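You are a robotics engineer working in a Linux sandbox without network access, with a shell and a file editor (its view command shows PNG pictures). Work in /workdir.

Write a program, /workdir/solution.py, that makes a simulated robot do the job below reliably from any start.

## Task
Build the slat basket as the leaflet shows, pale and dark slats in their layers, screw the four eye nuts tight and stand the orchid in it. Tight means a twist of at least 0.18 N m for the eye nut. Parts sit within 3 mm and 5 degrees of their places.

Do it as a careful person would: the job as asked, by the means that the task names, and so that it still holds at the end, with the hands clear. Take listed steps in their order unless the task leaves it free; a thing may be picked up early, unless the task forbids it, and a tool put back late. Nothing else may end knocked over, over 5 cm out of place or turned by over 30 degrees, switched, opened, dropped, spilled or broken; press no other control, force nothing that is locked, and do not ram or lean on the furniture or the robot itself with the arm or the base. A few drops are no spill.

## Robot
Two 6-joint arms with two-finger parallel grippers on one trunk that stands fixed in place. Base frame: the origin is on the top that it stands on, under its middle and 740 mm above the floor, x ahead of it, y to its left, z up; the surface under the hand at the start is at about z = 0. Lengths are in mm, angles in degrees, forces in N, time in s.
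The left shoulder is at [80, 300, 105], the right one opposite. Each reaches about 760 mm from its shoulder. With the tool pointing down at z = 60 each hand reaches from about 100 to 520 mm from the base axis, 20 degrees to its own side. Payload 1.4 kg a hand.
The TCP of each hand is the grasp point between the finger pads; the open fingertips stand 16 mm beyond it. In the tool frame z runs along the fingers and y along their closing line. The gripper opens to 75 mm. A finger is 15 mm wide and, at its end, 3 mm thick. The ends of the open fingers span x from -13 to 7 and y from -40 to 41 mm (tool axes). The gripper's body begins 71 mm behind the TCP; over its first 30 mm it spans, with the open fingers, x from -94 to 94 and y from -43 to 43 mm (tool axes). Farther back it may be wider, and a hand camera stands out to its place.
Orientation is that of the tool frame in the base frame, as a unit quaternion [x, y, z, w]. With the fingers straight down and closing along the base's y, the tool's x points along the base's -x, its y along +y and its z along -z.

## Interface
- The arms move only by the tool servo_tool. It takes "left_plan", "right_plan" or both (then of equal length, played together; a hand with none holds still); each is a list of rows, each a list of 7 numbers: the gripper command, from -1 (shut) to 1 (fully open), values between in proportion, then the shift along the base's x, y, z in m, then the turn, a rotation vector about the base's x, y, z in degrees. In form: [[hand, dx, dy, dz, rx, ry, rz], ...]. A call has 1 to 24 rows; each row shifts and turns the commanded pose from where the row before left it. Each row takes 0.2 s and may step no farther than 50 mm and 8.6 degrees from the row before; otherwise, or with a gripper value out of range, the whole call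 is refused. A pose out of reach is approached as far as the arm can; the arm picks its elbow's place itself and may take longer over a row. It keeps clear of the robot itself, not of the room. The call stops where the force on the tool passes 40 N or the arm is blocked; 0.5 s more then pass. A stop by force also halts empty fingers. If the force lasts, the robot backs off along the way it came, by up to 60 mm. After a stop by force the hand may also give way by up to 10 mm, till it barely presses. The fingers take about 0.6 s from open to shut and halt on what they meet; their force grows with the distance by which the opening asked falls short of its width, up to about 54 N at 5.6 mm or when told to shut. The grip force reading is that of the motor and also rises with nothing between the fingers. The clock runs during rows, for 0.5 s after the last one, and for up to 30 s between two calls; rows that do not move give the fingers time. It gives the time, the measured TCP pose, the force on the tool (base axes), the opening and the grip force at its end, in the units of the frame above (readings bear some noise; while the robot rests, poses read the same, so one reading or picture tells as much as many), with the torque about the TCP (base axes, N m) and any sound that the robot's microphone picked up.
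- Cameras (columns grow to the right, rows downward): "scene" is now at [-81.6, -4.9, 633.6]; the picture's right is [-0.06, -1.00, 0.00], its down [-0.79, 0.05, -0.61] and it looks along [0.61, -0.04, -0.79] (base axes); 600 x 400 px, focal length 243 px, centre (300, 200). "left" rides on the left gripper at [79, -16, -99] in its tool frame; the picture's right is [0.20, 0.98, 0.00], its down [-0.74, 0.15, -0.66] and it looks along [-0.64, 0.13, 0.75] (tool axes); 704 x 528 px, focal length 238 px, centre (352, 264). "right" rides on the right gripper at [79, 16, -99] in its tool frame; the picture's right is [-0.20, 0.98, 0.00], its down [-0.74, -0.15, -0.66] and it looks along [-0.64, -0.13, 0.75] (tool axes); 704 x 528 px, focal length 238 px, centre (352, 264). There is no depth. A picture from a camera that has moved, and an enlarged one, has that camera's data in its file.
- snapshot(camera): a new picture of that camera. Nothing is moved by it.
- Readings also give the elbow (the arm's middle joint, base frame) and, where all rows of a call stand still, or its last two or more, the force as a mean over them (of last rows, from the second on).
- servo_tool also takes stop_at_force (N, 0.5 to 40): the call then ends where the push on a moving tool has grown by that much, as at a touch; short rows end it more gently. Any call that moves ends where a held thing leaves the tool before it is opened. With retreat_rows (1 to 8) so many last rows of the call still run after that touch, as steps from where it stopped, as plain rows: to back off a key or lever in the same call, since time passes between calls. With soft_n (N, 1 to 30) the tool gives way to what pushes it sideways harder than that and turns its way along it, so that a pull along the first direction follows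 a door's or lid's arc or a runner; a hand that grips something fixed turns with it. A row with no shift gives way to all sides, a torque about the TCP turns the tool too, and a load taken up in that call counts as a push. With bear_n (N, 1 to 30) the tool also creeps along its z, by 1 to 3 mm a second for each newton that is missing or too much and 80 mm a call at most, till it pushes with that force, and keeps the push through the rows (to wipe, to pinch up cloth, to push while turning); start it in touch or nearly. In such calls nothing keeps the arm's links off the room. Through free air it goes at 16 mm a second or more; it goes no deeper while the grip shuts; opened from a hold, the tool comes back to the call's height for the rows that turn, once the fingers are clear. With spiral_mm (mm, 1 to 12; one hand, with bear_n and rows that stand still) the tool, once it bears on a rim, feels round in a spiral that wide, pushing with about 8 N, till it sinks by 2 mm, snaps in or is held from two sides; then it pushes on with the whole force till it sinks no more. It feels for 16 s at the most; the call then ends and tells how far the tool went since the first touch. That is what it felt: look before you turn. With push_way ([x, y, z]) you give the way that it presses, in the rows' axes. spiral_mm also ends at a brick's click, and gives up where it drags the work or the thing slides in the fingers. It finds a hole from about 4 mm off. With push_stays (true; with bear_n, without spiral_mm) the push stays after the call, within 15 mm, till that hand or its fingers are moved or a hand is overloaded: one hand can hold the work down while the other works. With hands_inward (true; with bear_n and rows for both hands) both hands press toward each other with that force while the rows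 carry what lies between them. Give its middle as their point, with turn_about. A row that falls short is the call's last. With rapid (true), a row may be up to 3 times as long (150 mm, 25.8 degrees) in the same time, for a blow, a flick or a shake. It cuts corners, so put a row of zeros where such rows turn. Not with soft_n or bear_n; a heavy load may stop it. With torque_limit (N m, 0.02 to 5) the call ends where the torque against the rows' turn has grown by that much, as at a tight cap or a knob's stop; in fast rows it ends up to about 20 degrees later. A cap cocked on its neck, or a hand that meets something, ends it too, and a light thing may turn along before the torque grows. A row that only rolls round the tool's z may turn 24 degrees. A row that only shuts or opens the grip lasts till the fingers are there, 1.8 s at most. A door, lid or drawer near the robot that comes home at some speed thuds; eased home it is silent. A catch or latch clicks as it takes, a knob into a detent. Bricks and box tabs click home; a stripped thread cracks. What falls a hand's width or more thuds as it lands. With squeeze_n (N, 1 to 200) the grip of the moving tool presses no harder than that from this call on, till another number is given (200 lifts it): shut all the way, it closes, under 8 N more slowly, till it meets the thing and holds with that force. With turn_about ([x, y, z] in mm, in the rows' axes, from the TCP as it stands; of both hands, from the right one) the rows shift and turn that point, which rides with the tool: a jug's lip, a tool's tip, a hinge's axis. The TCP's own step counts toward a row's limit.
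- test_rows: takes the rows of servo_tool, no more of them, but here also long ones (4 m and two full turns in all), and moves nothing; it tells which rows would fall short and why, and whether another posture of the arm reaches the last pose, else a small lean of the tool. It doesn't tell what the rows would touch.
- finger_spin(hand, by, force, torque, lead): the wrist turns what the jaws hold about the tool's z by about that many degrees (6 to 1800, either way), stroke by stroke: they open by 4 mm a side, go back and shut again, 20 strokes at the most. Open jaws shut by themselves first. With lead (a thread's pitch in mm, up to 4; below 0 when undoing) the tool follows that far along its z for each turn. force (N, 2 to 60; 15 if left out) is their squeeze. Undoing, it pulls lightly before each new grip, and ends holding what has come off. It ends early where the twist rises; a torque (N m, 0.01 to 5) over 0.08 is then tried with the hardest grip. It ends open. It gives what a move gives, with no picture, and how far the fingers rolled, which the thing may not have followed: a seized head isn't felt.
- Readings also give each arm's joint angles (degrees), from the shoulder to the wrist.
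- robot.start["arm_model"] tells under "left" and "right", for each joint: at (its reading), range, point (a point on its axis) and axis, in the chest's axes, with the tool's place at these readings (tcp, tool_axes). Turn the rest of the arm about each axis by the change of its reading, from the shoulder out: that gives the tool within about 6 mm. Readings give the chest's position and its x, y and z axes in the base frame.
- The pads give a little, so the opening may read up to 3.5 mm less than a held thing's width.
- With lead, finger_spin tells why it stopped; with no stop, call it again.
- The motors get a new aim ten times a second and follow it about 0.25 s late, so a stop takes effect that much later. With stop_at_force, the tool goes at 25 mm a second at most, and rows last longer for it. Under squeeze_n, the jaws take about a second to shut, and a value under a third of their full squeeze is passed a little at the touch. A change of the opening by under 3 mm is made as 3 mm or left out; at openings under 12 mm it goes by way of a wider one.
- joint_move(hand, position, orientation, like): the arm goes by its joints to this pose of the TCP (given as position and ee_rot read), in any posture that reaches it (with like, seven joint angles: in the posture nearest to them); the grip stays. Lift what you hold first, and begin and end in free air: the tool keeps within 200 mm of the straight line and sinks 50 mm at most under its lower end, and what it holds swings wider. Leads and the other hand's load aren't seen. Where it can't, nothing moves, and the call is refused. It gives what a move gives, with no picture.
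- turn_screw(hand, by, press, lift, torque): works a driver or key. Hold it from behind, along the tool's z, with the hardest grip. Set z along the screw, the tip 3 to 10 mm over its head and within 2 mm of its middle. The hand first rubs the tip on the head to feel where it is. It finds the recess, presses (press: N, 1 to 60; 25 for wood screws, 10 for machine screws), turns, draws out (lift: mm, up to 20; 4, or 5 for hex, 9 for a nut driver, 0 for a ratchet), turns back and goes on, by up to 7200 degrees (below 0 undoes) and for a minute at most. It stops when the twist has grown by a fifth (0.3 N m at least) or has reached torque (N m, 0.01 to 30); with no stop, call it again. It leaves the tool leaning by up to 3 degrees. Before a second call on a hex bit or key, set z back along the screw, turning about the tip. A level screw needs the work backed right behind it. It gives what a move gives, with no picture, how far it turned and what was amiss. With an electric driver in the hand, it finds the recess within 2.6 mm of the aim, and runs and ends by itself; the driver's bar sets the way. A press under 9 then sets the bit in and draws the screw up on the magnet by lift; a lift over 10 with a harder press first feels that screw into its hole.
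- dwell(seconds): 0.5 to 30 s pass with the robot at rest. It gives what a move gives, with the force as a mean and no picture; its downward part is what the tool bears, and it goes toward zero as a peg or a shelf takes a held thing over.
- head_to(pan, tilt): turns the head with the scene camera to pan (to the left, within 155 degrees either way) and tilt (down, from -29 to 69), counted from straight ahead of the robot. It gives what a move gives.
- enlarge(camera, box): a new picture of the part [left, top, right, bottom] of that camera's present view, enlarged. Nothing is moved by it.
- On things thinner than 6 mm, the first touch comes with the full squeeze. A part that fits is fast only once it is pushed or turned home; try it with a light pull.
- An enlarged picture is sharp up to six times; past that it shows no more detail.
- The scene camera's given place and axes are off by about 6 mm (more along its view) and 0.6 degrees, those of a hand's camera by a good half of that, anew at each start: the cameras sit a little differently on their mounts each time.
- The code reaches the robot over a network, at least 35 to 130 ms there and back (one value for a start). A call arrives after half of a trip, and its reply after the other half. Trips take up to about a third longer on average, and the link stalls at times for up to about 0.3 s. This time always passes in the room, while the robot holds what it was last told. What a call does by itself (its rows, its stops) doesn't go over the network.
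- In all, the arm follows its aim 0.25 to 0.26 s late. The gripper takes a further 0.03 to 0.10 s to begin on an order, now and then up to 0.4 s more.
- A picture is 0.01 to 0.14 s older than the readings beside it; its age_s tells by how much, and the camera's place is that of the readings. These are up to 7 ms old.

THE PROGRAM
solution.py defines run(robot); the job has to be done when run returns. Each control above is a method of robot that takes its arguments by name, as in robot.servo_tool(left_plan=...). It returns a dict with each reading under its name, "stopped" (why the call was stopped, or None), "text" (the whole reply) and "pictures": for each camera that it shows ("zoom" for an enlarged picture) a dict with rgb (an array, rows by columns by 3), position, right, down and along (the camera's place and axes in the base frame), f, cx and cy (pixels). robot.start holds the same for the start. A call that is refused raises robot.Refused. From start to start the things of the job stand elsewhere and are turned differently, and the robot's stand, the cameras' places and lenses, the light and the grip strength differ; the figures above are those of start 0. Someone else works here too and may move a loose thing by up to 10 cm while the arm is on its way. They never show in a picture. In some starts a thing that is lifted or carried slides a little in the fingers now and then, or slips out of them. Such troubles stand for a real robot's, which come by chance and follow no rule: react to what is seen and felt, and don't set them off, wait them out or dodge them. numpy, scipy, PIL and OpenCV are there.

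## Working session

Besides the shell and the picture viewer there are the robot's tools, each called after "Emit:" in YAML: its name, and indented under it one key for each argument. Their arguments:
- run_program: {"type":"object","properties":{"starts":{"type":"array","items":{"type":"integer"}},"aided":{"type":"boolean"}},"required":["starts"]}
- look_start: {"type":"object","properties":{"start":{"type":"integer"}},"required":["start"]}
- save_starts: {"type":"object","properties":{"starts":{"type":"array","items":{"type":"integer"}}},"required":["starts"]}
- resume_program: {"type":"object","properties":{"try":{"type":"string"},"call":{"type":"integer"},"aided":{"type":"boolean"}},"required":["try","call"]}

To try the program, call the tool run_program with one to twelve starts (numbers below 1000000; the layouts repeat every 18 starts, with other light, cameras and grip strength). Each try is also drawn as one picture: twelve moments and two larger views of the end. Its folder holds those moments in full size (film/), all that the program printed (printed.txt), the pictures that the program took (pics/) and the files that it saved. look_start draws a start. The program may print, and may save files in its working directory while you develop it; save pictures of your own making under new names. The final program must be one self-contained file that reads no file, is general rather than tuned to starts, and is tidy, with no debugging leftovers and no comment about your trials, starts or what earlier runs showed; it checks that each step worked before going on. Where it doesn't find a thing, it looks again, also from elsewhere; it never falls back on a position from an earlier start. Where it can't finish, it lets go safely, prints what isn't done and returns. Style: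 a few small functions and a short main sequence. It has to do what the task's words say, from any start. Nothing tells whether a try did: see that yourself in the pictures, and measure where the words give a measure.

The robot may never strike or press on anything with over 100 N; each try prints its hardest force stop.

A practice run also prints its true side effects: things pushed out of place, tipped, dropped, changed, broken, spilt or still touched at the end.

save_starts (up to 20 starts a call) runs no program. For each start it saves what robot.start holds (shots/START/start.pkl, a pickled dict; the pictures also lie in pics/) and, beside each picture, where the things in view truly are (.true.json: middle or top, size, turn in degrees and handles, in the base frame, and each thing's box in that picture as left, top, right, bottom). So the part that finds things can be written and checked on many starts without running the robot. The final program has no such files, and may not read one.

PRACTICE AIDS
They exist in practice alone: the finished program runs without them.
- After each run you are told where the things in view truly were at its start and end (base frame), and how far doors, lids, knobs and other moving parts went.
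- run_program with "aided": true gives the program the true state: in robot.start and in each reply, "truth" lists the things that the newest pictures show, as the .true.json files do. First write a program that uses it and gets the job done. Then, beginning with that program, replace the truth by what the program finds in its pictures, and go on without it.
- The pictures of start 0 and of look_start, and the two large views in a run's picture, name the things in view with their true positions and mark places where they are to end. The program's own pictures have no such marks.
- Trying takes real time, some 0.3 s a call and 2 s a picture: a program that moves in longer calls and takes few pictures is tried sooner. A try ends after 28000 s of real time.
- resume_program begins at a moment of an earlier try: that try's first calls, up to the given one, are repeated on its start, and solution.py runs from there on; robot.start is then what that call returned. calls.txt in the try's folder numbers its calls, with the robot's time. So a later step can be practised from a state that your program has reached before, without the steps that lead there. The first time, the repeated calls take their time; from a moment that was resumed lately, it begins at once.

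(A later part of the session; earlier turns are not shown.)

```bash
cd /workdir/dev && cat src/40_arm.py src/50_site.py
```

```text
# ---------------------------------------------------------------- an arm

APEX = np.array([6.0, 1.5, TIP])  # the fingertip's corner that the hand's camera sees foremost
JOINTS, STAND, CAMERA = slice(0, 18), slice(18, 24), slice(24, 30)
USUAL_ERRORS = np.r_[np.zeros(6), 0, 0.08, 0.08, 0.55, 1.5, 0, 0, 0, 0, 0.15, 0, 0, np.zeros(12)]
ERROR_RANGES = np.r_[0.7, 1.2, 1.2, 4, 3, 4,  # the joints' offsets
                     0.01, 0.06, 0.1, 0.3, 0.6, 0.01,  # their sag for each N m
                     0.01, 0.1, 0.01, 0.2, 0.1, 0.05,  # their play toward the load
                     20, 6, 4, DEG, DEG, 1e-4,  # the foot's shift and lean
                     2.5, 2.5, 5, 0.35 * DEG, 0.35 * DEG, 0.35 * DEG]  # the camera's place on the hand
JOINT_PLAY = np.array([0.15, 0.06, 0.06, 0.08, 0.1, 0.1]) * DEG
RUN_UP = np.array([1.2, 0, 0, 0, 1.5, 1.5]) * DEG


class Arm:
    """One arm. Its motors' readings are off by errors that are learnt from pictures.

    Methods take and give true poses; aim is the pose, as the motors read it, that they were last sent to."""

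    def __init__(self, robot, hand):
        self.robot, self.hand, self.reply = robot, hand, robot.start
        self.picture = robot.start["pictures"][hand]
        self.tint, self.mount = table_hue(self.picture["rgb"]), inv(self.read()) @ given_pose(self.picture)
        self.expected, self.certainty = USUAL_ERRORS.copy(), np.diag(ERROR_RANGES ** -2.0)
        self.aim, self.opening, self.mask_margin = self.read(), OPEN, 7.0
        self.held = None  # the kind of the thing in the hand, and its pose there
        self.set_errors(USUAL_ERRORS)

    def set_errors(self, errors):
        self.errors, self.foot = errors, FOOT[self.hand] + errors[STAND][:3]
        self.stand = shift(*FOOT[self.hand]) @ nudge(errors[STAND]) @ shift(*-FOOT[self.hand])
        self.camera = self.mount @ nudge(errors[CAMERA])

    def value(self, name):
        return np.array(self.reply[f"{self.hand}_{name}"], float)

    def read(self):
        return pose(Rot.from_quat(self.value("ee_rot")).as_matrix(), self.value("position"))

    def error_terms(self, q):
        load = weight_torques(self.hand, q + DEG * self.errors[:6])
        return DEG * np.c_[np.eye(6), np.diag(load), np.diag(np.tanh(load / 0.05))]

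    def true_joints(self, q):
        return q + self.error_terms(q) @ self.errors[JOINTS]

    def motor_joints(self, true):
        q = true - DEG * self.errors[:6]
        for _ in range(2):
            q = q + true - self.true_joints(q)
        return q

    def chain(self, q):
        places, axes, T = chain(self.hand, q)
        return apply(self.stand, places), axes @ self.stand[:3, :3].T, self.stand @ T

    def fk(self, q):
        return self.stand @ fk(self.hand, q)

    def ik(self, T):
        return ik(self.hand, inv(self.stand) @ T)

    def joints(self):
        return self.true_joints(ik(self.hand, self.read()))

    def where(self):
        return self.fk(self.joints())

    def leeway(self, q):
        return min(leeway(q), leeway(q - DEG * self.errors[:6]))

    def lens(self, T, opening):
        """What the hand's camera would see from this tool pose."""
        lens = Lens(self.picture, T @ self.camera)
        for hull in hand_hulls(opening):
            lens.hide(apply(T, hull))
        return lens

    def zoom_box(self, T, points, margin):
        """The part of the picture that holds these points, with a margin in pixels."""
        h, w = self.picture["rgb"].shape[:2]
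        uv = Lens(self.picture, T @ self.camera).spots(points).clip(0, [w, h])
        low, high = uv.min(0) - margin, uv.max(0) + margin
        size = np.array([4, 3]) * int(np.clip(max((high - low) / [4, 3]), w / 24 + 1, w / 4))
        corner = np.clip((low + high - size) / 2, 0, [w, h] - size).astype(int)
        return [*corner.tolist(), *(corner + size).tolist()]

    def shoot(self, box=None):
        if box is None:
            return self.robot.snapshot(camera=self.hand)["pictures"][self.hand]
        return self.robot.enlarge(camera=self.hand, box=box)["pictures"]["zoom"]

    def look(self, points=None, margin=12):
        """A view from the hand's camera, enlarged to these points if any are given, with the hand left out."""
        T = self.where()
        view = View(self.shoot(None if points is None else self.zoom_box(T, points, margin)),
                    T @ self.camera, self.tint)
        for hull in hand_hulls(self.value("width")):
            view.hide(apply(T, hull), self.mask_margin)
        DEV.view(self, view)  #DBG
        return view

    def rows_to(self, T):
        """The rows that take the aim to a pose, as few as may be."""
        start, grip = self.aim, float(np.clip(2 * self.opening / OPEN - 1, -1, 1))
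        count = int(max(apart(start, T) / 48, turned(start, T) / (8.4 * DEG))) + 1
        for goal in (between(start, T, (k + 1) / count) for k in range(count)):
            step = np.round(goal[:3, 3] - self.aim[:3, 3], 1)
            turn = np.round(Rot.from_matrix(goal[:3, :3] @ self.aim[:3, :3].T).as_rotvec(degrees=True), 2)
            self.aim = pose(Rot.from_rotvec(turn * DEG).as_matrix() @ self.aim[:3, :3], self.aim[:3, 3] + step)
            yield [grip, *(step / 1000).tolist(), *turn.tolist()]

    def play(self, joints, **options):
        """Send the motors through these joint angles, a row each. Gives the reason of a stop, if any."""
        rows = [row for q in joints for row in self.rows_to(fk(self.hand, q))]
        for first in range(0, len(rows), 24):
            self.reply = self.robot.servo_tool(**{self.hand + "_plan": rows[first:first + 24]}, **options)
            if self.reply["stopped"]:
                self.aim = self.read()
                say("stop", self.hand, self.reply["stopped"])  #DBG
                return self.reply["stopped"]
        return None

    def paced(self, waypoints, steps):
        """Motor joint angles along true waypoints, the tool going so many mm a row (and turning to match)."""
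        joints = np.array([ik(self.hand, self.aim)] + [self.motor_joints(q) for q in waypoints])
        poses = [fk(self.hand, q) for q in joints]
        rows = [max(apart(A, B), 300 * turned(A, B), 150 * np.abs(a - b).max()) / step + 1e-6
                for A, B, a, b, step in zip(poses, poses[1:], joints, joints[1:], np.resize(steps, len(waypoints)))]
        clock = np.r_[0, np.cumsum(rows)]
        ticks = np.linspace(0, clock[-1], int(clock[-1]) + 2)[1:]
        return list(np.array([np.interp(ticks, clock, column) for column in joints.T]).T)

    def follow(self, waypoints, steps, **options):
        joints = self.paced(waypoints, steps)
        stop = self.play(joints + joints[-1:], **options)
        if stop:
            raise Mishap(f"the {self.hand} arm was stopped: {stop}")

    def line_to(self, T):
        start = self.fk(self.true_joints(ik(self.hand, self.aim)))
        return [self.ik(between(start, T, share)) for share in np.linspace(0, 1, 9)[1:]]

    def straight(self, T, step=10.0, **options):
        self.follow(self.line_to(T), step, **options)

    def set_jaws(self, opening, rows=3):
        self.opening = opening
        self.play([ik(self.hand, self.aim)] * rows)
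        return float(self.value("width"))

    def settle(self, T, step, within):
        """Go straight to T, and send the motors farther where the tool is left behind."""
        self.straight(T, step)
        for _ in range(2):
            say("  settle", self.where()[:3, 3] - T[:3, 3], self.value("contact_force"))  #DBG
            if apart(self.where(), T) > within:
                self.aim = between(self.aim, self.read(), 0.8)
                self.straight(T, 2.0)

    def arrive(self, T, within, marks=((0, 0, 0),), tries=4):
        """Come down to T with each joint turning the same way every time, and make up for what friction holds back,
        till these points of the tool's frame stand over their places."""
        for _ in range(tries):
            self.follow([self.ik(shift(z=10) @ T) + RUN_UP, self.ik(shift(z=3) @ T), self.ik(T)], [8, 4, 2])
            off = np.linalg.norm((apply(self.where(), marks) - apply(T, marks)) * [1, 1, 0.35], axis=1).max()
            say("  arrive", off, (apply(self.where(), marks) - apply(T, marks)).ravel())  #DBG
            self.aim = between(self.aim, self.read(), np.clip(off / 3, 0.4, 0.9))
            if off < within:
                break


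# ---------------------------------------------------------------- calibration

def twists_of(places, axes, B):
    """The motions, in the frame B, of a unit turn about each of these axes, as columns."""
    places, axes = apply(inv(B), places), axes @ B[:3, :3]
    return np.c_[np.cross(places, axes), axes].T


def motions_of(T, B):
    """The motions, in the frame B, of unit shifts along and turns about the axes of T, as columns."""
    turns = twists_of(np.tile(T[:3, 3], (3, 1)), T[:3, :3].T, B)
    return np.c_[np.r_[turns[3:], np.zeros((3, 3))], turns]


def pose_doubt(arm, q, B):
    """The covariance, in the frame B, that the joints' play gives to what the hand's camera sees."""
    J = twists_of(*arm.chain(q)[:2], B) * JOINT_PLAY
    return J @ J.T + np.linalg.inv(spread(0.25, 0.04))


class Calibration:
    """Finds the arms' errors and the jig's pose that agree best with all sightings of the jig."""

    def __init__(self, arms):
        self.arms, self.sights, self.jig = arms, [], None

    def add(self, arm, fit, rounds=2):
        if self.jig is None:
            self.jig = level(*fit.pose[:2, 3], 0, heading(fit.pose))
        doubt = np.linalg.inv(fit.gained + spread(30, 10)) + pose_doubt(arm, arm.joints(), fit.pose)
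        self.sights.append((arm, ik(arm.hand, arm.read()), fit.seen, np.linalg.inv(doubt)))
        for _ in range(rounds):
            self.improve()

    def residual(self, arm, q, seen):
        """How far the jig should lie from where it was seen, and how that changes with the arm's errors."""
        places, axes, T = arm.chain(arm.true_joints(q))
        camera = T @ arm.camera
        J = np.c_[twists_of(places, axes, self.jig) @ arm.error_terms(q),
                  motions_of(shift(*arm.foot), self.jig), motions_of(camera, self.jig)]
        return twist(inv(camera @ seen) @ self.jig), -J

    def improve(self):
        own = {arm: slice(3 + 30 * k, 33 + 30 * k) for k, arm in enumerate(self.arms)}
        H, g = 1e-9 * np.eye(63), np.zeros(63)
        for arm in self.arms:
            H[own[arm], own[arm]], g[own[arm]] = arm.certainty, arm.certainty @ (arm.expected - arm.errors)
        for arm, q, seen, weight in self.sights:
            J = np.c_[np.eye(6)[:, [0, 1, 5]], np.zeros((6, 60))]
            miss, J[:, own[arm]] = self.residual(arm, q, seen)
            weight = weight / np.sqrt(1 + miss @ weight @ miss / 30)
            H, g = H + J.T @ weight @ J, g - J.T @ weight @ miss
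        step = np.linalg.solve(H, g)
        self.jig = self.jig @ level(step[0], step[1], 0, step[2])
        for arm in self.arms:
            arm.set_errors(arm.errors + step[own[arm]])


def fingertips(arm):
    return np.concatenate(both_fingers(APEX[None], arm.value("width")))


def apex_pixel(bright, expected, way):
    """The foremost point of the dark finger that points this way near the expected pixel."""
    uv = np.dstack(np.meshgrid(np.arange(bright.shape[1]), np.arange(bright.shape[0])))
    near, ahead = np.linalg.norm(uv - expected, axis=-1) < 0.13 * bright.shape[1], (uv - expected) @ way
    finger, behind = np.percentile(bright[near & (ahead < 0)], 4), np.median(bright[near])
    _, labels, stats, _ = cv2.connectedComponentsWithStats((near & (bright < 0.6 * finger + 0.4 * behind)).astype(np.uint8))
    dark = labels == 1 + stats[1:, cv2.CC_STAT_AREA].argmax()
    tip = uv[dark & (ahead > ahead[dark].max() - 2.5)].mean(0)
    return tip + way * (ahead[dark].max() - (tip - expected) @ way + 0.5)


def learn_fingertips(arm, pictures):
    """Correct the camera's place on the hand by the fingertips, the one thing that is dark in all these pictures."""
    bright = cv2.GaussianBlur(np.sort([p["rgb"].max(-1) for p in pictures], axis=0)[-2].astype(np.float32), (0, 0), 1)
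    tips = fingertips(arm)

    def spots(error, points=tips):
        return Lens(pictures[0], arm.mount @ nudge(error)).spots(points)

    error = arm.errors[CAMERA]
    ways = unit(spots(error) - spots(error, tips * [0, 1.1, 0]))
    found = np.array([apex_pixel(bright, spot, way) for spot, way in zip(spots(error), ways)])
    DEV.tips(arm, bright, found)  #DBG
    J = np.array([(spots(error + 1e-4 * e) - spots(error)).ravel() / 1e-4 for e in np.eye(6)]).T
    miss, noise = (found - spots(error)).ravel() + J @ error, 0.6 * pictures[0]["f"] / 800
    weight = np.linalg.inv(noise ** 2 * np.eye(4) + 0.3 ** 2 * J[:, :3] @ J[:, :3].T)
    certainty = arm.certainty[CAMERA, CAMERA] + J.T @ weight @ J
    estimate = np.linalg.solve(certainty, J.T @ weight @ miss)
    if (miss - J @ estimate) @ weight @ miss < 40:
        arm.expected[CAMERA], arm.certainty[CAMERA, CAMERA], arm.mask_margin = estimate, certainty, 1.5
    say("tips", arm.hand, error[:3], estimate[:3], (miss - J @ estimate) @ weight @ miss)  #DBG


# ---------------------------------------------------------------- the bench and what is on it

CELL, MAP_CORNER, MAP_SIZE = 4.0, np.array([-160.0, -1000.0]), (270, 500)
MAP = np.dstack([*np.meshgrid(*(c + CELL * np.arange(n) for c, n in zip(MAP_CORNER, MAP_SIZE)), indexing="ij"),
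                 np.zeros(MAP_SIZE)])
WALL_WAYS = circle(1, 0, 120)[np.r_[-37:-22, -7:8], :2]  # the walls stand behind the bench and to its right
LEAFLET_LEAN = 0.4
PARKED = np.array([0, -15, 94, 81, 90, 0]) * DEG
HEAD_POST = (shift(-80, 0, 300), np.array([0, 0, 300.0]), 55.0)


def solid(T, box, radius=0.0):
    """An obstacle: a box in the frame T, with its corners rounded."""
    return T @ shift(*box[:3]), np.maximum(np.array(box[3:6]) - radius, 0), radius


def distances(solids, P):
    """The distance from each point to the nearest of the solids."""
    frames, halves, radii = (np.array(column) for column in zip(*solids))
    out = np.abs((P - frames[:, None, :3, 3]) @ frames[:, :3, :3]) - halves[:, None]
    return (np.linalg.norm(np.maximum(out, 0), axis=-1) + np.minimum(out.max(-1), 0) - radii[:, None]).min(0)


def large_parts(mask, least, width):
    """The mask without what is narrower than so many cells, and without its parts under this area (mm^2)."""
    disc = cv2.getStructuringElement(cv2.MORPH_ELLIPSE, (width, width))
    _, labels, stats, _ = cv2.connectedComponentsWithStats(cv2.morphologyEx(mask.astype(np.uint8), cv2.MORPH_OPEN, disc))
    return (labels > 0) & (stats[labels, cv2.CC_STAT_AREA] * CELL ** 2 > least)


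def signed_distance(mask):
    outside, inside = (cv2.distanceTransform(m.astype(np.uint8), cv2.DIST_L2, 5) for m in (~mask, mask))
    return CELL * (np.minimum(outside, 250) - inside - 0.5)


class Site:
    """The arms, the jig with what is built in it, the loose things and the fixed obstacles."""

    def __init__(self, robot):
        self.arms = [Arm(robot, hand) for hand in SIDE]
        self.calibration = Calibration(self.arms)
        self.things, self.built, self.move = [], [], None
        self.seen, self.bare = np.zeros((2, *MAP_SIZE))
        self.bench, self.room = np.zeros(MAP_SIZE, bool), np.full((2, *MAP_SIZE), 999.0, np.float32)
        self.feet = np.any([(np.abs(MAP - foot)[..., :2] < [85, 130]).all(-1) for foot in FOOT.values()], 0)
        self.walls = np.full(len(WALL_WAYS), 9999.0)
        self.dice = np.random.default_rng(0)

    @property
    def jig(self):
        return self.calibration.jig

    @property
    def builder(self):
        """The arm that is nearer to the jig."""
        return min(self.arms, key=lambda arm: np.linalg.norm(arm.foot - self.jig[:3, 3]))

    def other(self, arm):
        return self.arms[arm is self.arms[0]]

    def unused(self, name):
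        return STOCK[name] - sum(kind.name == name for kind, _ in self.built)

    def sightings(self, view, kinds, centre, radius):
        return [thing for kind in kinds if self.unused(kind.name) for thing in sightings(view, kind, centre, radius)]

    def list_things(self, found):
        """Keep of each sort as many as there should be, the best seen."""
        found = merged([t for t in found if (self.walls - WALL_WAYS @ t.pose[:2, 3]).min() > 0])
        self.things = [t for name in STOCK for t in [t for t in found if t.kind.name == name][:self.unused(name)]]

    def jig_boxes(self):
        """The jig, the basket's base and the slats laid so far, in the jig's frame."""
        laid = [np.r_[T[:3, 3], np.abs(T[:3, :3]) @ SLAT[3:], kind.tone] for kind, T in self.built if kind.tone in SLATS]
        return np.vstack([JIG_BOXES, *laid])

    def jig_edges(self, view, X):
        return outline(view, X, self.jig_boxes(), THREADS)

    def basket_edges(self, view, X):
        return outline(view, X, self.jig_boxes(), THREADS, first=BASE_BOXES_FROM)

    def jig_solids(self):
        rods = [solid(self.jig, [x, y, z / 2, 3, 3, z / 2], 3) for x, y, z in RODS]
        nuts = [solid(self.jig @ T, box, 3) for kind, T in self.built if kind is UPRIGHT_NUT for box in NUT_PARTS]
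        others = nuts + [solid(self.jig @ T, kind.box) for kind, T in self.built if kind is ORCHID]
        return [solid(self.jig, box) for box in self.jig_boxes()] + rods + others

    def arm_balls(self, arm, q=None):
        places, _, T = arm.chain(arm.joints() if q is None else q)
        hand = balls(apply(T, [[-35, 0, -90], [-20, 0, -25], [60, 0, -100], [-44, 0, -150]]), 68)
        return np.r_[link_balls(places), hand, balls([arm.foot - [0, 0, 55]], 75)]

    def obstacles(self, arm, but=None, parked=False):
        """All that an arm has to keep clear of, with the other arm as it stands or as it will be parked."""
        other, out = self.other(arm), [HEAD_POST, solid(shift(*arm.foot), [-20, 0, -95, 0, 0, 0], 55)]
        out += [(shift(*b[:3]), np.zeros(3), b[3]) for b in self.arm_balls(other, PARKED if parked else None)]
        out += [solid(t.pose, t.kind.box, 30 * (t.kind is ORCHID)) for t in self.things if t is not but]
        return out + (self.jig_solids() if self.jig is not None else [])

    def on_bench(self, P):
        return pixels(np.uint8(self.bench), (P[:, :2] - MAP_CORNER)[None, :, ::-1] / CELL).all()

    def room_at(self, P):
        """The distance from points to the walls, to the leaflet (which leans back) and to other tall things."""
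        gaps = [(self.walls - P[:, :2] @ WALL_WAYS.T).min(1)]
        for room, lean in zip(self.room, (LEAFLET_LEAN, 0)):
            gaps.append(pixels(room, (P[:, :2] - P[:, 2:] * [lean, 0] - MAP_CORNER)[None, :, ::-1] / CELL)[0])
        return np.min(gaps, 0)

    def clearance(self, arm, q, opening, solids, load=None):
        """The least distance from the arm at these joint angles, with a load (kind, pose in hand), to anything."""
        places, _, T = arm.chain(q)
        hand, links = hand_balls(arm.hand, opening), link_balls(places)[3:]
        own = np.r_[np.c_[apply(T, hand[:, :3]), hand[:, 3]], links]
        over_table = 3 + 4 * (own[:, 2] - own[:, 3]).min()
        if load:
            own = np.r_[own, balls(apply(T @ load[1], load[0].skin), 0)]
        middle = apply(T, [-20, 0, -50])
        near = [s for s in solids if np.linalg.norm(s[0][:3, 3] - middle) < 190 + np.linalg.norm(s[1]) + s[2]]
        to_solids = min((distances(near or solids[:1], own[:, :3]) - own[:, 3]).min(),
                        (distances(solids, links[:, :3]) - links[:, 3]).min())
        return min(over_table, to_solids, (self.room_at(own[:, :3]) - own[:, 3]).min())

    def hide_robot(self, view, arm):
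        for ball in self.arm_balls(self.other(arm)):
            if apply(inv(view.pose), ball[:3])[2] > 70:
                view.hide(corners(np.r_[ball[:3], np.full(3, 0.8 * ball[3])]))
        for each in self.arms:
            view.hide(corners(np.r_[each.foot[:2], 0, 55, 118, 4]))

    def hide_jig(self, view):
        for T, half, radius in self.jig_solids():
            view.hide(apply(T, corners(np.r_[0, 0, 0, half + radius])), 2)

    def chart(self, lens, bare):
        """Note where a picture shows the bench bare, and with that how far off the walls are at the least."""
        uv = lens.spots(MAP)
        shown = lens.shows(uv) & (np.linalg.norm(MAP - lens.pose[:3, 3], axis=-1) < 2.8 * lens.pose[2, 3])
        self.seen += shown
        self.bare += shown & (pixels(bare, uv) > 0)
        self.bench = large_parts(self.bare > 0.3 * self.seen, 9000, 5)
        self.walls = (MAP[self.bench | self.feet][:, :2] @ WALL_WAYS.T).max(0)

    def chart_tall_things(self):
        """What hides the bench from nearly all sides is tall, and the largest such thing is the leaflet."""
        hull = cv2.convexHull(np.argwhere(self.bench)[:, ::-1].astype(np.int32))
        self.bench = (cv2.fillConvexPoly(np.zeros(MAP_SIZE, np.uint8), hull, 1) > 0) & ~self.feet
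        tall = large_parts(self.bench & (MAP[..., 0] > 150) & (self.bare < 0.3 * self.seen), 900, 7)
        leaflet = large_parts(tall, 30000, 1)
        self.room = np.array([signed_distance(leaflet), signed_distance(tall & ~leaflet)])


# ---------------------------------------------------------------- getting about

def posture(arm, azimuth, lift, tilt):
    """Joint angles that hold the hand as high as it goes with this lean of the upper arm and tilt of the tool."""
    return DEG * np.array([-SIDE[arm.hand] * azimuth, lift, 99 - tilt - lift, 81, 90, 0])


def azimuth_of(arm, point):
    return np.arctan2(*(point - arm.foot)[1::-1]) / DEG


def check_route(site, arm, stations, solids, ends):
    """Close waypoints along the stations and their clearances, or None where the way gets too tight."""
    legs = [np.linspace(a, b, int(np.abs((b - a) * [450, 450, 450, 280, 220, 130]).max() / 14) + 2)[1:]
            for a, b in zip(stations, stations[1:])]
    waypoints, gaps = np.concatenate(legs), {}
    for k in site.dice.permutation(len(waypoints)):
        gaps[k] = site.clearance(arm, waypoints[k], arm.value("width"), solids, arm.held)
        T = arm.fk(waypoints[k])
        if gaps[k] < min(22, *(gap - 1.5 + 0.12 * apart(T, end) for gap, end in ends)):
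            return None
    return waypoints, np.array([gaps[k] for k in range(len(waypoints))])


def detours(site, arm, start, goal):
    """Lists of stations from start to goal, roughly the shortest first."""
    def raised(q, share):
        return q + share * np.r_[0, (posture(arm, 0, -10, 22) - q)[1:4], 0, 0]

    yield [start, goal]
    for a, b in sorted(grid(*2 * [(0, 0.15, 0.3, 0.6, 1)]).tolist(), key=sum)[1:]:
        yield [start, raised(start, a), raised(goal, b), goal]
    for _ in range(150):
        a, b = (raised(q, site.dice.uniform(0, 0.4)) + site.dice.normal(0, 7 * DEG, 6) for q in (start, goal))
        if min(arm.leeway(a), arm.leeway(b)) > 1:
            yield [start, a, raised(a, 0.8), raised(b, 0.8), b, goal]


def travel(site, arm, goal):
    """Take the arm to these joint angles, clear of everything and the slower the nearer things are."""
    start, solids = arm.joints(), site.obstacles(arm)
    ends = [(site.clearance(arm, q, arm.value("width"), solids, arm.held), arm.fk(q)) for q in (start, goal)]
    for stations in detours(site, arm, start, goal):
        route = check_route(site, arm, stations, solids, ends)
        if route:
            gaps = np.pad(route[1], 3, "edge")
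            return arm.follow(route[0], np.clip([0.6 * gaps[k:k + 7].min() for k in range(len(route[0]))], 6, 36))
    raise Mishap(f"no clear way was found for the {arm.hand} arm")


def park(site, arm):
    if np.abs(arm.joints() - PARKED).max() > 4 * DEG:
        travel(site, arm, PARKED)
```

```bash
cd /workdir/dev && cat src/60_survey.py src/70_handling.py
```

```text
# ---------------------------------------------------------------- looking round

JIG_HULL = np.r_[corners(JIG_BOXES[0]), RODS]


def rise(site, arm):
    """Leave the start pose upward and back, before anything is known of the bench."""
    azimuth = azimuth_of(arm, arm.chain(arm.joints())[0][4])
    arm.straight(shift(z=20) @ arm.where())
    for goal in (posture(arm, azimuth, 10, 22), posture(arm, azimuth, -15, 20), PARKED):
        arm.follow(np.linspace(arm.joints(), goal, 8)[1:], 25)


def board_guesses(view):
    """Poses of the jig from the large wooden patches of a view, allowing for a camera that is some degrees off."""
    uv = view.spots(MAP)
    shown = view.shows(uv) & (np.linalg.norm(MAP - view.pose[:3, 3], axis=-1) < 2.8 * view.pose[2, 3])
    wood = cv2.blur((shown * (view.tone(PALE, uv) + view.tone(DARK, uv))).astype(np.float32), (5, 5)) > 0.6
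    patches = cv2.morphologyEx(wood.astype(np.uint8), cv2.MORPH_OPEN, cv2.getStructuringElement(cv2.MORPH_ELLIPSE, (19, 19)))
    for contour in cv2.findContours(patches, cv2.RETR_EXTERNAL, cv2.CHAIN_APPROX_SIMPLE)[0]:
        middle, size, angle = cv2.minAreaRect(MAP[contour[:, 0, 1], contour[:, 0, 0], :2].astype(np.float32))
        if 140 < min(size) and max(size) < 360:
            for quarter, turn, far in grid((0, 90), (-6, 0, 6), (0.9, 1, 1.1)):
                X = inv(view.pose) @ level(*middle, 0, ((angle + quarter + 90) % 180 - 90 + turn) * DEG)
                yield view.pose @ pose(X[:3, :3], far * X[:3, 3])


def find_jig(site, arm):
    """Look round till the jig shows, and take the arm's first bearing from it."""
    for azimuth, lift, tilt in ((25, -5, 22), (50, 5, 26), (5, -5, 22), (35, 12, 32), (65, 5, 26), (25, -15, 14)):
        travel(site, arm, posture(arm, -SIDE[arm.hand] * azimuth, lift, tilt))
        view = arm.look()
        site.hide_robot(view, arm)
        guesses = [slide(view, guess, site.jig_edges, 14) for guess in board_guesses(view)]
        if not guesses:
            continue
        fit = best_fit(view, guesses, site.jig_edges, spread(20, 6), (8, 8, 5, 4, 2))
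        say("find_jig", arm.hand, azimuth, fit.share, fit.count, fit.pose[:3, 3])  #DBG
        if fit.share > 0.5:
            if site.jig is not None and np.cos(heading(fit.pose) - heading(site.jig)) < 0:
                fit.pose = fit.pose @ level(0, 0, 0, np.pi)
            view = arm.look(apply(fit.pose, JIG_HULL))
            fit = Fit(view, fit.pose, site.jig_edges, spread(10, 4), (6, 4, 3, 2))
            if fit.share > 0.55:
                return site.calibration.add(arm, fit, rounds=5)
    raise Mishap(f"the {arm.hand} hand's camera did not find the jig")


def calibration_postures(site, arm, count):
    """Postures that differ widely, stay near the shoulder and well above the bench, and show the jig."""
    solids, options = site.obstacles(arm), []
    marks = apply(site.jig, grid(*2 * [(-100, -50, 0, 50, 100)], [10]))
    for _ in range(1500):
        swing, r, z, yaw, tilt, lean = site.dice.uniform([-8, 200, 190, -80, 5, -25], [75, 370, 300, 80, 45, 25])
        T = level(*arm.foot[:2], 0, -SIDE[arm.hand] * swing * DEG) @ pose(pointing(yaw, tilt, lean), (r, 0, z))
        q = arm.ik(T)
        if len(options) < 90 and arm.leeway(q) > 3 and q[1] > -18 * DEG:
            lens = arm.lens(T, OPEN)
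            if lens.shows(lens.spots(marks), 25).mean() > 0.7 and site.clearance(arm, q, OPEN, solids) > 45:
                options.append(q)
    chosen = [arm.joints()]
    for _ in range(count if options else 0):
        chosen.append(max(options, key=lambda q: min(np.linalg.norm((q - c) * [2.5, 2, 2, 2, 1.5, 1]) for c in chosen)))
    return chosen[1:]


def calibrate(site, arm):
    """Learn the arm's errors from views of the jig, and its camera's place from the fingertips."""
    box, tip_pictures, good = arm.zoom_box(pose(), fingertips(arm), 36), [], 0
    for q in calibration_postures(site, arm, 11):
        travel(site, arm, q)
        tip_pictures.append(arm.shoot(box))
        view = arm.look(apply(site.jig, JIG_HULL), 35 if good < 5 else 12)
        guess = slide(view, site.jig, site.jig_edges, 40 if good < 5 else 16)
        fit = Fit(view, guess, site.jig_edges, spread(10, 4), (12, 10, 8, 5, 3, 2))
        say("  cal", arm.hand, round(fit.share, 2), fit.count, twist(inv(site.jig) @ fit.pose) / [1, 1, 1, DEG, DEG, DEG])  #DBG
        if fit.share > 0.55:
            site.calibration.add(arm, fit, rounds=3)
            good += 1
    if good < 4:
        raise Mishap(f"the {arm.hand} hand's camera saw too little of the jig")
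    learn_fingertips(arm, tip_pictures)
    for _ in range(3):
        site.calibration.improve()


def sweep(site, arm, stagger):
    """Views of the bench from near and from high postures, swinging only as far as it is known to be clear."""
    h, w = arm.picture["rgb"].shape[:2]
    far_part = np.array([[0.24 * w, 0.06 * h], [0.76 * w, 0.58 * h]])
    outward = SIDE[arm.hand] * np.array([0, 25, 50, 75, 100, -25, -50, -72]) + stagger
    park(site, site.other(arm))
    for k, azimuth in enumerate(outward):
        for lift, tilt, part in ((-15, 13, None), (8, 30, far_part))[k % 2 * (k < 5):]:
            q = posture(arm, azimuth, lift, tilt)
            if k == 0 or site.clearance(arm, q, OPEN, site.obstacles(arm)) > 20:
                travel(site, arm, q)
                view = arm.look(None if part is None else arm.lens(arm.where(), OPEN).ground(part, 0), 0)
                site.hide_robot(view, arm)
                site.hide_jig(view)
                yield view


def take_stock(site, views):
    """List the loose things that these views show, and chart the bench."""
    found, charts = [], []
    for view in views:
        found += site.sightings(view, AS_SUPPLIED, view.pose[:2, 3], 700)
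        charts.append((view.lens(), np.uint8(cv2.blur(view.like[..., TABLE], (4, 4)) > 0.8)))
        site.chart(*charts[-1])
        DEV.keep("survey", [view])  #DBG
    site.list_things(found)
    site.seen[:] = site.bare[:] = 0
    for lens, bare in charts:
        for thing in site.things:
            lens.hide(apply(thing.pose, corners(thing.kind.box)), 8)
        site.chart(lens, bare)
    site.chart_tall_things()


def survey(site, stagger=0):
    """Look over the whole bench with both hands."""
    take_stock(site, (view for arm in site.arms for view in sweep(site, arm, stagger)))


# ---------------------------------------------------------------- grips and where to use them

class Grip:
    """A way to hold a thing: the tool's pose in the thing's frame, the jaws' openings and what speaks against it.

    With a lean, the tool comes rolled a little about the thing, which squares up as the jaws shut.
    askew is the pose, off the one it settles in, in which the thing is let go.
    turns are those about the thing's z that leave it looking the same."""

    def __init__(self, tool, opening, width, cost, lean=0.0, askew=pose(), turns=(0, 180)):
        self.tool, self.opening, self.width, self.cost, self.askew = tool, opening, width, cost, askew
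        self.coming = shift(z=abs(lean) * DEG * opening / 2) @ pose(rx(lean * DEG)) @ tool
        self.turns = [level(0, 0, 0, turn * DEG) for turn in turns]


def pinching(point, yaw, tilt):
    """The tool's pose with the fingertips' lowest edge at this point."""
    R = pointing(yaw, tilt)
    return pose(R, point - R @ [FINGER[0, 2 if tilt > 0 else 1], 0, TIP])


def slat_grips():
    for along, tilt, lean, (height, opening, cost) in itertools.product(
            (0, -20, 20, -40, 40, -58, 58, -72, 76), (0, 8, 14, 20, 26, 32, 40), (0, -7, 7, -14, 14),
            ((-3.5, 36, 0), (-3.5, 28, 0.7), (2.5, 28, 3.5))):
        cost += (along / 40) ** 2 + abs(tilt - 20) / 15 + abs(lean) / 4
        yield Grip(pinching((along, 0, height), 0, tilt), opening, 17.2, cost, lean)


def righting_grips():
    """Across the ring of a lying nut, tilted so far that tilting as far the other way stands it nearly upright."""
    for tilt, back, way, (opening, cost) in itertools.product((45, 40), (45, 40), (1, -1), ((46, 0), (38, 1))):
        tool = inv(NUT.rest) @ level(0, 0, 0, (way < 0) * np.pi) @ pinching((way, 0, 1.0), 0, way * tilt)
        side, left_over = np.sign(tool[1, 2]), (102 - tilt - back) * DEG
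        rim = shift(0, side * COLLAR, NUT_FOOT)
        yield Grip(tool, opening, 27.0, cost + (90 - tilt - back) / 4, askew=rim @ pose(rx(-side * left_over)) @ inv(rim))


def lying_nut_grips():
    """Across the ring, across the collar, or from the ring's top to the collar's foot."""
    ring = [((0, 0, 1), yaw, 0, 27.0, abs(yaw) / 30) for yaw in (0, -15, 15, -30, 30)]
    collar = [((20, 0, 3), yaw, lean, 18.0, 1 + abs(yaw) / 15 + abs(lean) / 15)
              for yaw in (0, -12, 12) for lean in (0, -10, 10, -20, 20)]
    length = [((6, 0, 1), 90 + yaw, 0, 39.5, 2.5 + abs(yaw) / 15) for yaw in (0, -15, 15)]
    for (point, yaw, lean, width, cost), half, tilt, (room, more) in itertools.product(
            ring + collar + length, (0, 180), (10, 18, 25, 32, 40, 46), ((19, 0), (10, 1))):
        frame = level(*point, (yaw + half) * DEG) @ shift(z=6) @ pose(rx(lean * DEG)) @ shift(z=abs(lean) / 10 - 6)
        yield Grip(inv(NUT.rest) @ frame @ pinching((tilt / 8 - 5, 0, 0), 0, tilt), width + room, width, cost + more + tilt / 40)


def upright_nut_grips():
    """By the faces of the ring; a quarter turn on, the same grip takes the ring by its edges."""
    for tilt in (20, 24, 28, 32, 35):
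        yield Grip(pinching((-2, 0, -6), 0, tilt), 22, 5.4, abs(tilt - 26) / 8)


def pot_grips():
    """With the fingers' ends on the pot's rim, which keeps the palm off the leaves."""
    for tilt in (22, 26, 30, 35, 42, 50, 57):
        tool = pose(pointing(0, tilt), (0, 0, POT_HEIGHT - 4)) @ shift(1, 0, -6)
        yield Grip(tool, 64, 49.5, abs(tilt - 30) / 15, turns=range(0, 360, 9))


def cheapest_first(grips):
    return sorted(grips, key=lambda grip: grip.cost)


GRIPS = {**dict.fromkeys(SLATS.values(), cheapest_first(slat_grips())), NUT: cheapest_first(righting_grips()),
         UPRIGHT_NUT: cheapest_first(upright_nut_grips()), ORCHID: cheapest_first(pot_grips())}
RELAY_GRIPS = {**GRIPS, NUT: cheapest_first(lying_nut_grips())}


def strain(slack, ample, least):
    """A cost that grows as a margin shrinks from ample to the least that will do."""
    return np.inf if slack < least else 3 * max((ample - slack) / (ample - least), 0) ** 2


class Way:
    """How the hand comes to a spot: the thing's turn there, and the tool's poses at the way's top and at its end."""

    def __init__(self, cost=np.inf, turn=None, top=None, end=None):
        self.cost, self.turn, self.top, self.end = cost, turn, top, end


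class Spot:
    """Where a thing lies or is to go. The hand comes in from rise above; the thing may be let go drop above it."""

    def __init__(self, kind, T, thing=None, rise=None, slant=None, drop=0, cost=0.0):
        self.kind, self.pose, self.thing, self.drop, self.cost = kind, T, thing, drop, cost
        self.rise = rise or (40.0 if kind.tone in SLATS else 60.0)
        self.slant = (6.0 if kind is ORCHID else 0.6) if slant is None else slant
        self.known, self.solids = {}, {}

    def clearance(self, site, arm, T, opening):
        if arm not in self.solids:
            self.solids[arm] = site.obstacles(arm, self.thing, parked=True)
        return site.clearance(arm, arm.ik(T), opening, self.solids[arm])

    def ways(self, site, arm, grip):
        for turn in grip.turns:
            T = self.pose @ turn @ (grip.coming if self.thing else grip.askew @ grip.tool)
            top = shift(*self.rise * unit(AXES[2] - self.slant * T[:3, 2])) @ T
            q = arm.ik(T)
            cost = self.cost + strain(min(arm.leeway(q), arm.leeway(arm.ik(top))), 14, 2) + 0.1 * q[5] ** 2
            for drop in range(0, self.drop + 1, 5) if cost < np.inf else ():
                end = shift(z=drop) @ T
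                gap = self.clearance(site, arm, end, grip.opening)
                if gap > 1.5:
                    gap = min(gap, self.clearance(site, arm, between(end, top, 0.5), grip.opening),
                              self.clearance(site, arm, top, OPEN if self.thing else grip.opening) - 3)
                    yield Way(cost + drop / 10 + strain(gap, 8, 1.5), turn, top, end)

    def way(self, site, arm, grip):
        """The best way in with this grip. Where grips have failed, chance has a say, so that others get tried."""
        if (arm, grip) not in self.known:
            self.known[arm, grip] = min(self.ways(site, arm, grip), key=lambda way: way.cost, default=Way())
            if self.thing and self.thing.failures:
                self.known[arm, grip].cost += site.dice.uniform(0, 3)
        return self.known[arm, grip]


class Move:
    """A thing's passage in one grip from a source to a target, and the hand's ways to these."""

    def __init__(self, site, arm, grip, source, target):
        self.arm, self.grip, self.source, self.target = arm, grip, source, target
        self.take, self.give = source.way(site, arm, grip), target.way(site, arm, grip)
        self.cost = grip.cost + self.take.cost + self.give.cost


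def best_move(site, grips, sources, targets, limit):
    """The cheapest way under this limit to take a thing from one of the sources to one of the targets, if any."""
    best = None
    for grip, arm, source, target in itertools.product(grips, site.arms, sources, targets):
        cost = grip.cost
        if cost >= limit:
            break
        for spot in (source, target) if len(sources) < len(targets) else (target, source):
            near = cost + spot.cost < limit and np.linalg.norm(spot.pose[:2, 3] - arm.foot[:2]) < 720
            cost += spot.way(site, arm, grip).cost if near else np.inf
        if cost < limit:
            best, limit = Move(site, arm, grip, source, target), cost - 0.3
    return best


def free_spots(site, kind, yaws):
    """Clear places on the bench for a thing, those first that the builder reaches best."""
    arm, solids, spots = site.builder, site.obstacles(site.builder, parked=True), []
    for azimuth, radius, yaw in grid(range(-90, 91, 8), range(220, 441, 30), yaws):
        T = level(*arm.foot[:2], 0, azimuth * DEG) @ level(radius, 0, 0, yaw * DEG) @ kind.rest
        skin = apply(T, kind.skin[::len(kind.skin) // 60 + 1])
        gap = min(distances(solids, skin).min(), site.room_at(skin).min() - 40)
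        if gap > 14 and skin[:, 0].min() > 70 and site.on_bench(skin):
            cost = abs(radius - 320) / 100 + abs(yaw) / 60 + abs(azimuth) / 100 + strain(gap, 35, 14) / 2
            spots.append(Spot(kind, T, cost=cost))
    return sorted(spots, key=lambda spot: spot.cost)


def onward(spot):
    """A free spot as it will be with its thing on it."""
    return Spot(spot.kind, spot.pose, Thing(spot.kind, spot.pose))


def relay(site, kind, sources, targets, limit):
    """A move to a spot from where a target can be reached under the limit, or else to a handier spot."""
    first = None
    for yaws in ((0, -30, 30, -60, 60), (-100, 100, -140, 140, 180)):
        spots = free_spots(site, kind, yaws)
        for _ in range(12):
            move = best_move(site, RELAY_GRIPS[kind], sources, spots, 14)
            if not move:
                break
            if best_move(site, GRIPS[kind], [onward(move.target)], targets, limit):
                return move
            first = first or move
            spots.remove(move.target)
    return best_move(site, GRIPS[kind], sources, targets, 16) or first


def plan(site, kind, targets):
    """The next move that brings a thing of this kind to a target, or else to a spot from where that can be done."""
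    things = sorted((t for t in site.things if t.kind is kind), key=lambda t: apart(t.pose, shift(*site.builder.foot)))
    sources = [Spot(kind, t.pose, t, cost=k / 10 + t.failures) for k, t in enumerate(things)]
    ideal = min((grip.cost + target.way(site, arm, grip).cost
                 for grip in GRIPS[kind][:400] for arm in site.arms for target in targets[:8]), default=np.inf)
    if not sources or ideal == np.inf:
        raise Mishap(f"the {kind.name}'s place is out of reach" if sources else f"no {kind.name} was found")
    move = best_move(site, GRIPS[kind], sources, targets, ideal + 3) or relay(site, kind, sources, targets, ideal + 2.7)
    if not move:
        raise Mishap(f"no {kind.name} can be gripped")
    return move


# ---------------------------------------------------------------- picking up and putting down

def refresh(site, view, centre):
    """Bring the list of loose things up to date from a close view of the bench round this centre."""
    site.hide_jig(view)
    found = site.sightings(view, KINDS, centre, 170)
    say("  seen", [(t.kind.name[:4] + "^" * (t.kind is UPRIGHT_NUT), t.pose[:2, 3].round().tolist(), round(float(t.score), 2)) for t in found])  #DBG
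    found, kept = merged(found), []
    for old in site.things:
        uv = view.spots(apply(old.pose @ inv(old.kind.rest), old.kind.inside))
        same = [t for t in found if t.kind.name == old.kind.name and apart(t.pose, old.pose) < 22]
        for thing in same:
            thing.failures, thing.score = old.failures, max(thing.score, old.score)
        if not same and np.mean(view.shows(uv) * (view.tone(TABLE, uv) > 0.6)) < 0.6:
            kept.append(old)
    site.list_things(found + kept)


def confirm(site, move):
    """Look at the thing from just above. Gives the move for what was seen, if it still holds."""
    arm, old = move.arm, move.source.thing
    park(site, site.other(arm))
    if arm.opening < OPEN:
        arm.set_jaws(OPEN)
    travel(site, arm, arm.ik(move.take.top))
    view = arm.look()
    refresh(site, view, old.pose[:2, 3])
    for thing in site.things:
        if thing is not old and thing.kind is old.kind and apart(thing.pose, old.pose) < 22:
            move = Move(site, arm, move.grip, Spot(thing.kind, thing.kind.closely(view, thing.pose), thing), move.target)
            say(" confirm", thing.score, move.source.pose[:3, 3] - old.pose[:3, 3], move.source.pose[2, 3], move.take.cost)  #DBG
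            top, here = move.take.top, arm.where()
            return move if move.cost < np.inf and apart(top, here) < 25 and turned(top, here) < 25 * DEG else None
    old.failures += 1
    return None


def measure_held(arm):
    """Find how the held thing sits in the hand."""
    kind, seat = arm.held
    T, prior = arm.where(), spread([4, 0.5, 2.5], [1, 2, 1])
    fit = Fit(arm.look(apply(T @ seat, corners(kind.box)), 25), T @ seat, kind.edges, prior, (16, 12, 8, 5, 3))
    say(" held", round(fit.share, 2), fit.count, twist(inv(T @ seat) @ fit.pose) / [1, 1, 1, DEG, DEG, DEG])  #DBG
    if fit.share > 0.4:
        arm.held = kind, inv(T) @ fit.pose


def pick_up(site, move):
    """Take the thing and lift it. Tells whether it is in the hand."""
    arm, grip, thing, top, T = move.arm, move.grip, move.source.thing, move.take.top, move.take.end
    arm.set_jaws(grip.opening)
    arm.arrive(between(top, T, 0.55), 1.5, tries=3)
    arm.settle(T, 4.0, 1.8)
    off = arm.where()[:3, 3] - T[:3, 3]
    width = arm.set_jaws(0.0) if np.linalg.norm(off) < 4 else 0.0
    say(" pick", arm.hand, off, width)  #DBG
    if abs(width - grip.width) > 2.5:
        thing.failures += 1
        arm.set_jaws(grip.opening)
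        arm.straight(top, 6.0)
        return False
    site.things.remove(thing)
    site.move, arm.held = move, (thing.kind, inv(grip.tool))
    arm.follow([arm.ik(shift(z=8) @ T), arm.ik(top)], [3, 7])
    if thing.kind is not NUT:
        measure_held(arm)
    return True


def let_go(arm, opening, away):
    arm.held = None
    arm.set_jaws(opening)
    arm.straight(away, 7.0)


def put_down(site, move, spot, way):
    """Set the held thing down on a spot of the bench."""
    arm = move.arm
    T = way.end @ inv(move.grip.tool) @ inv(arm.held[1])
    travel(site, arm, arm.ik(way.top))
    arm.arrive(between(way.top, T, 0.6), 1.5, tries=2)
    arm.settle(T, 3.0, 1.8)
    site.things.append(Thing(spot.kind, spot.pose))
    let_go(arm, move.grip.opening, way.top)


def shift_aside(site, move):
    """Carry out a move to a spot of the bench, if the thing is where it was and can be gripped."""
    move = confirm(site, move)
    if move and pick_up(site, move):
        put_down(site, move, move.target, move.give)


def fetch(site, kind, targets):
    """Get a thing of this kind into a hand, in a grip that suits one of the targets; gives that move."""
    for _ in range(12):
        move = plan(site, kind, targets)
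        say("move", kind.name, move.arm.hand, move.cost, move.source.pose[:2, 3], move.target.pose[:3, 3], twist(move.grip.tool)[[0, 2]], np.arccos(-move.take.end[2, 2]) / DEG, move.grip.width, move.target in targets)  #DBG
        if move.target not in targets:
            shift_aside(site, move)
        elif (move := confirm(site, move)) and pick_up(site, move):
            return move
    raise Mishap(f"no {kind.name} could be fetched")
```

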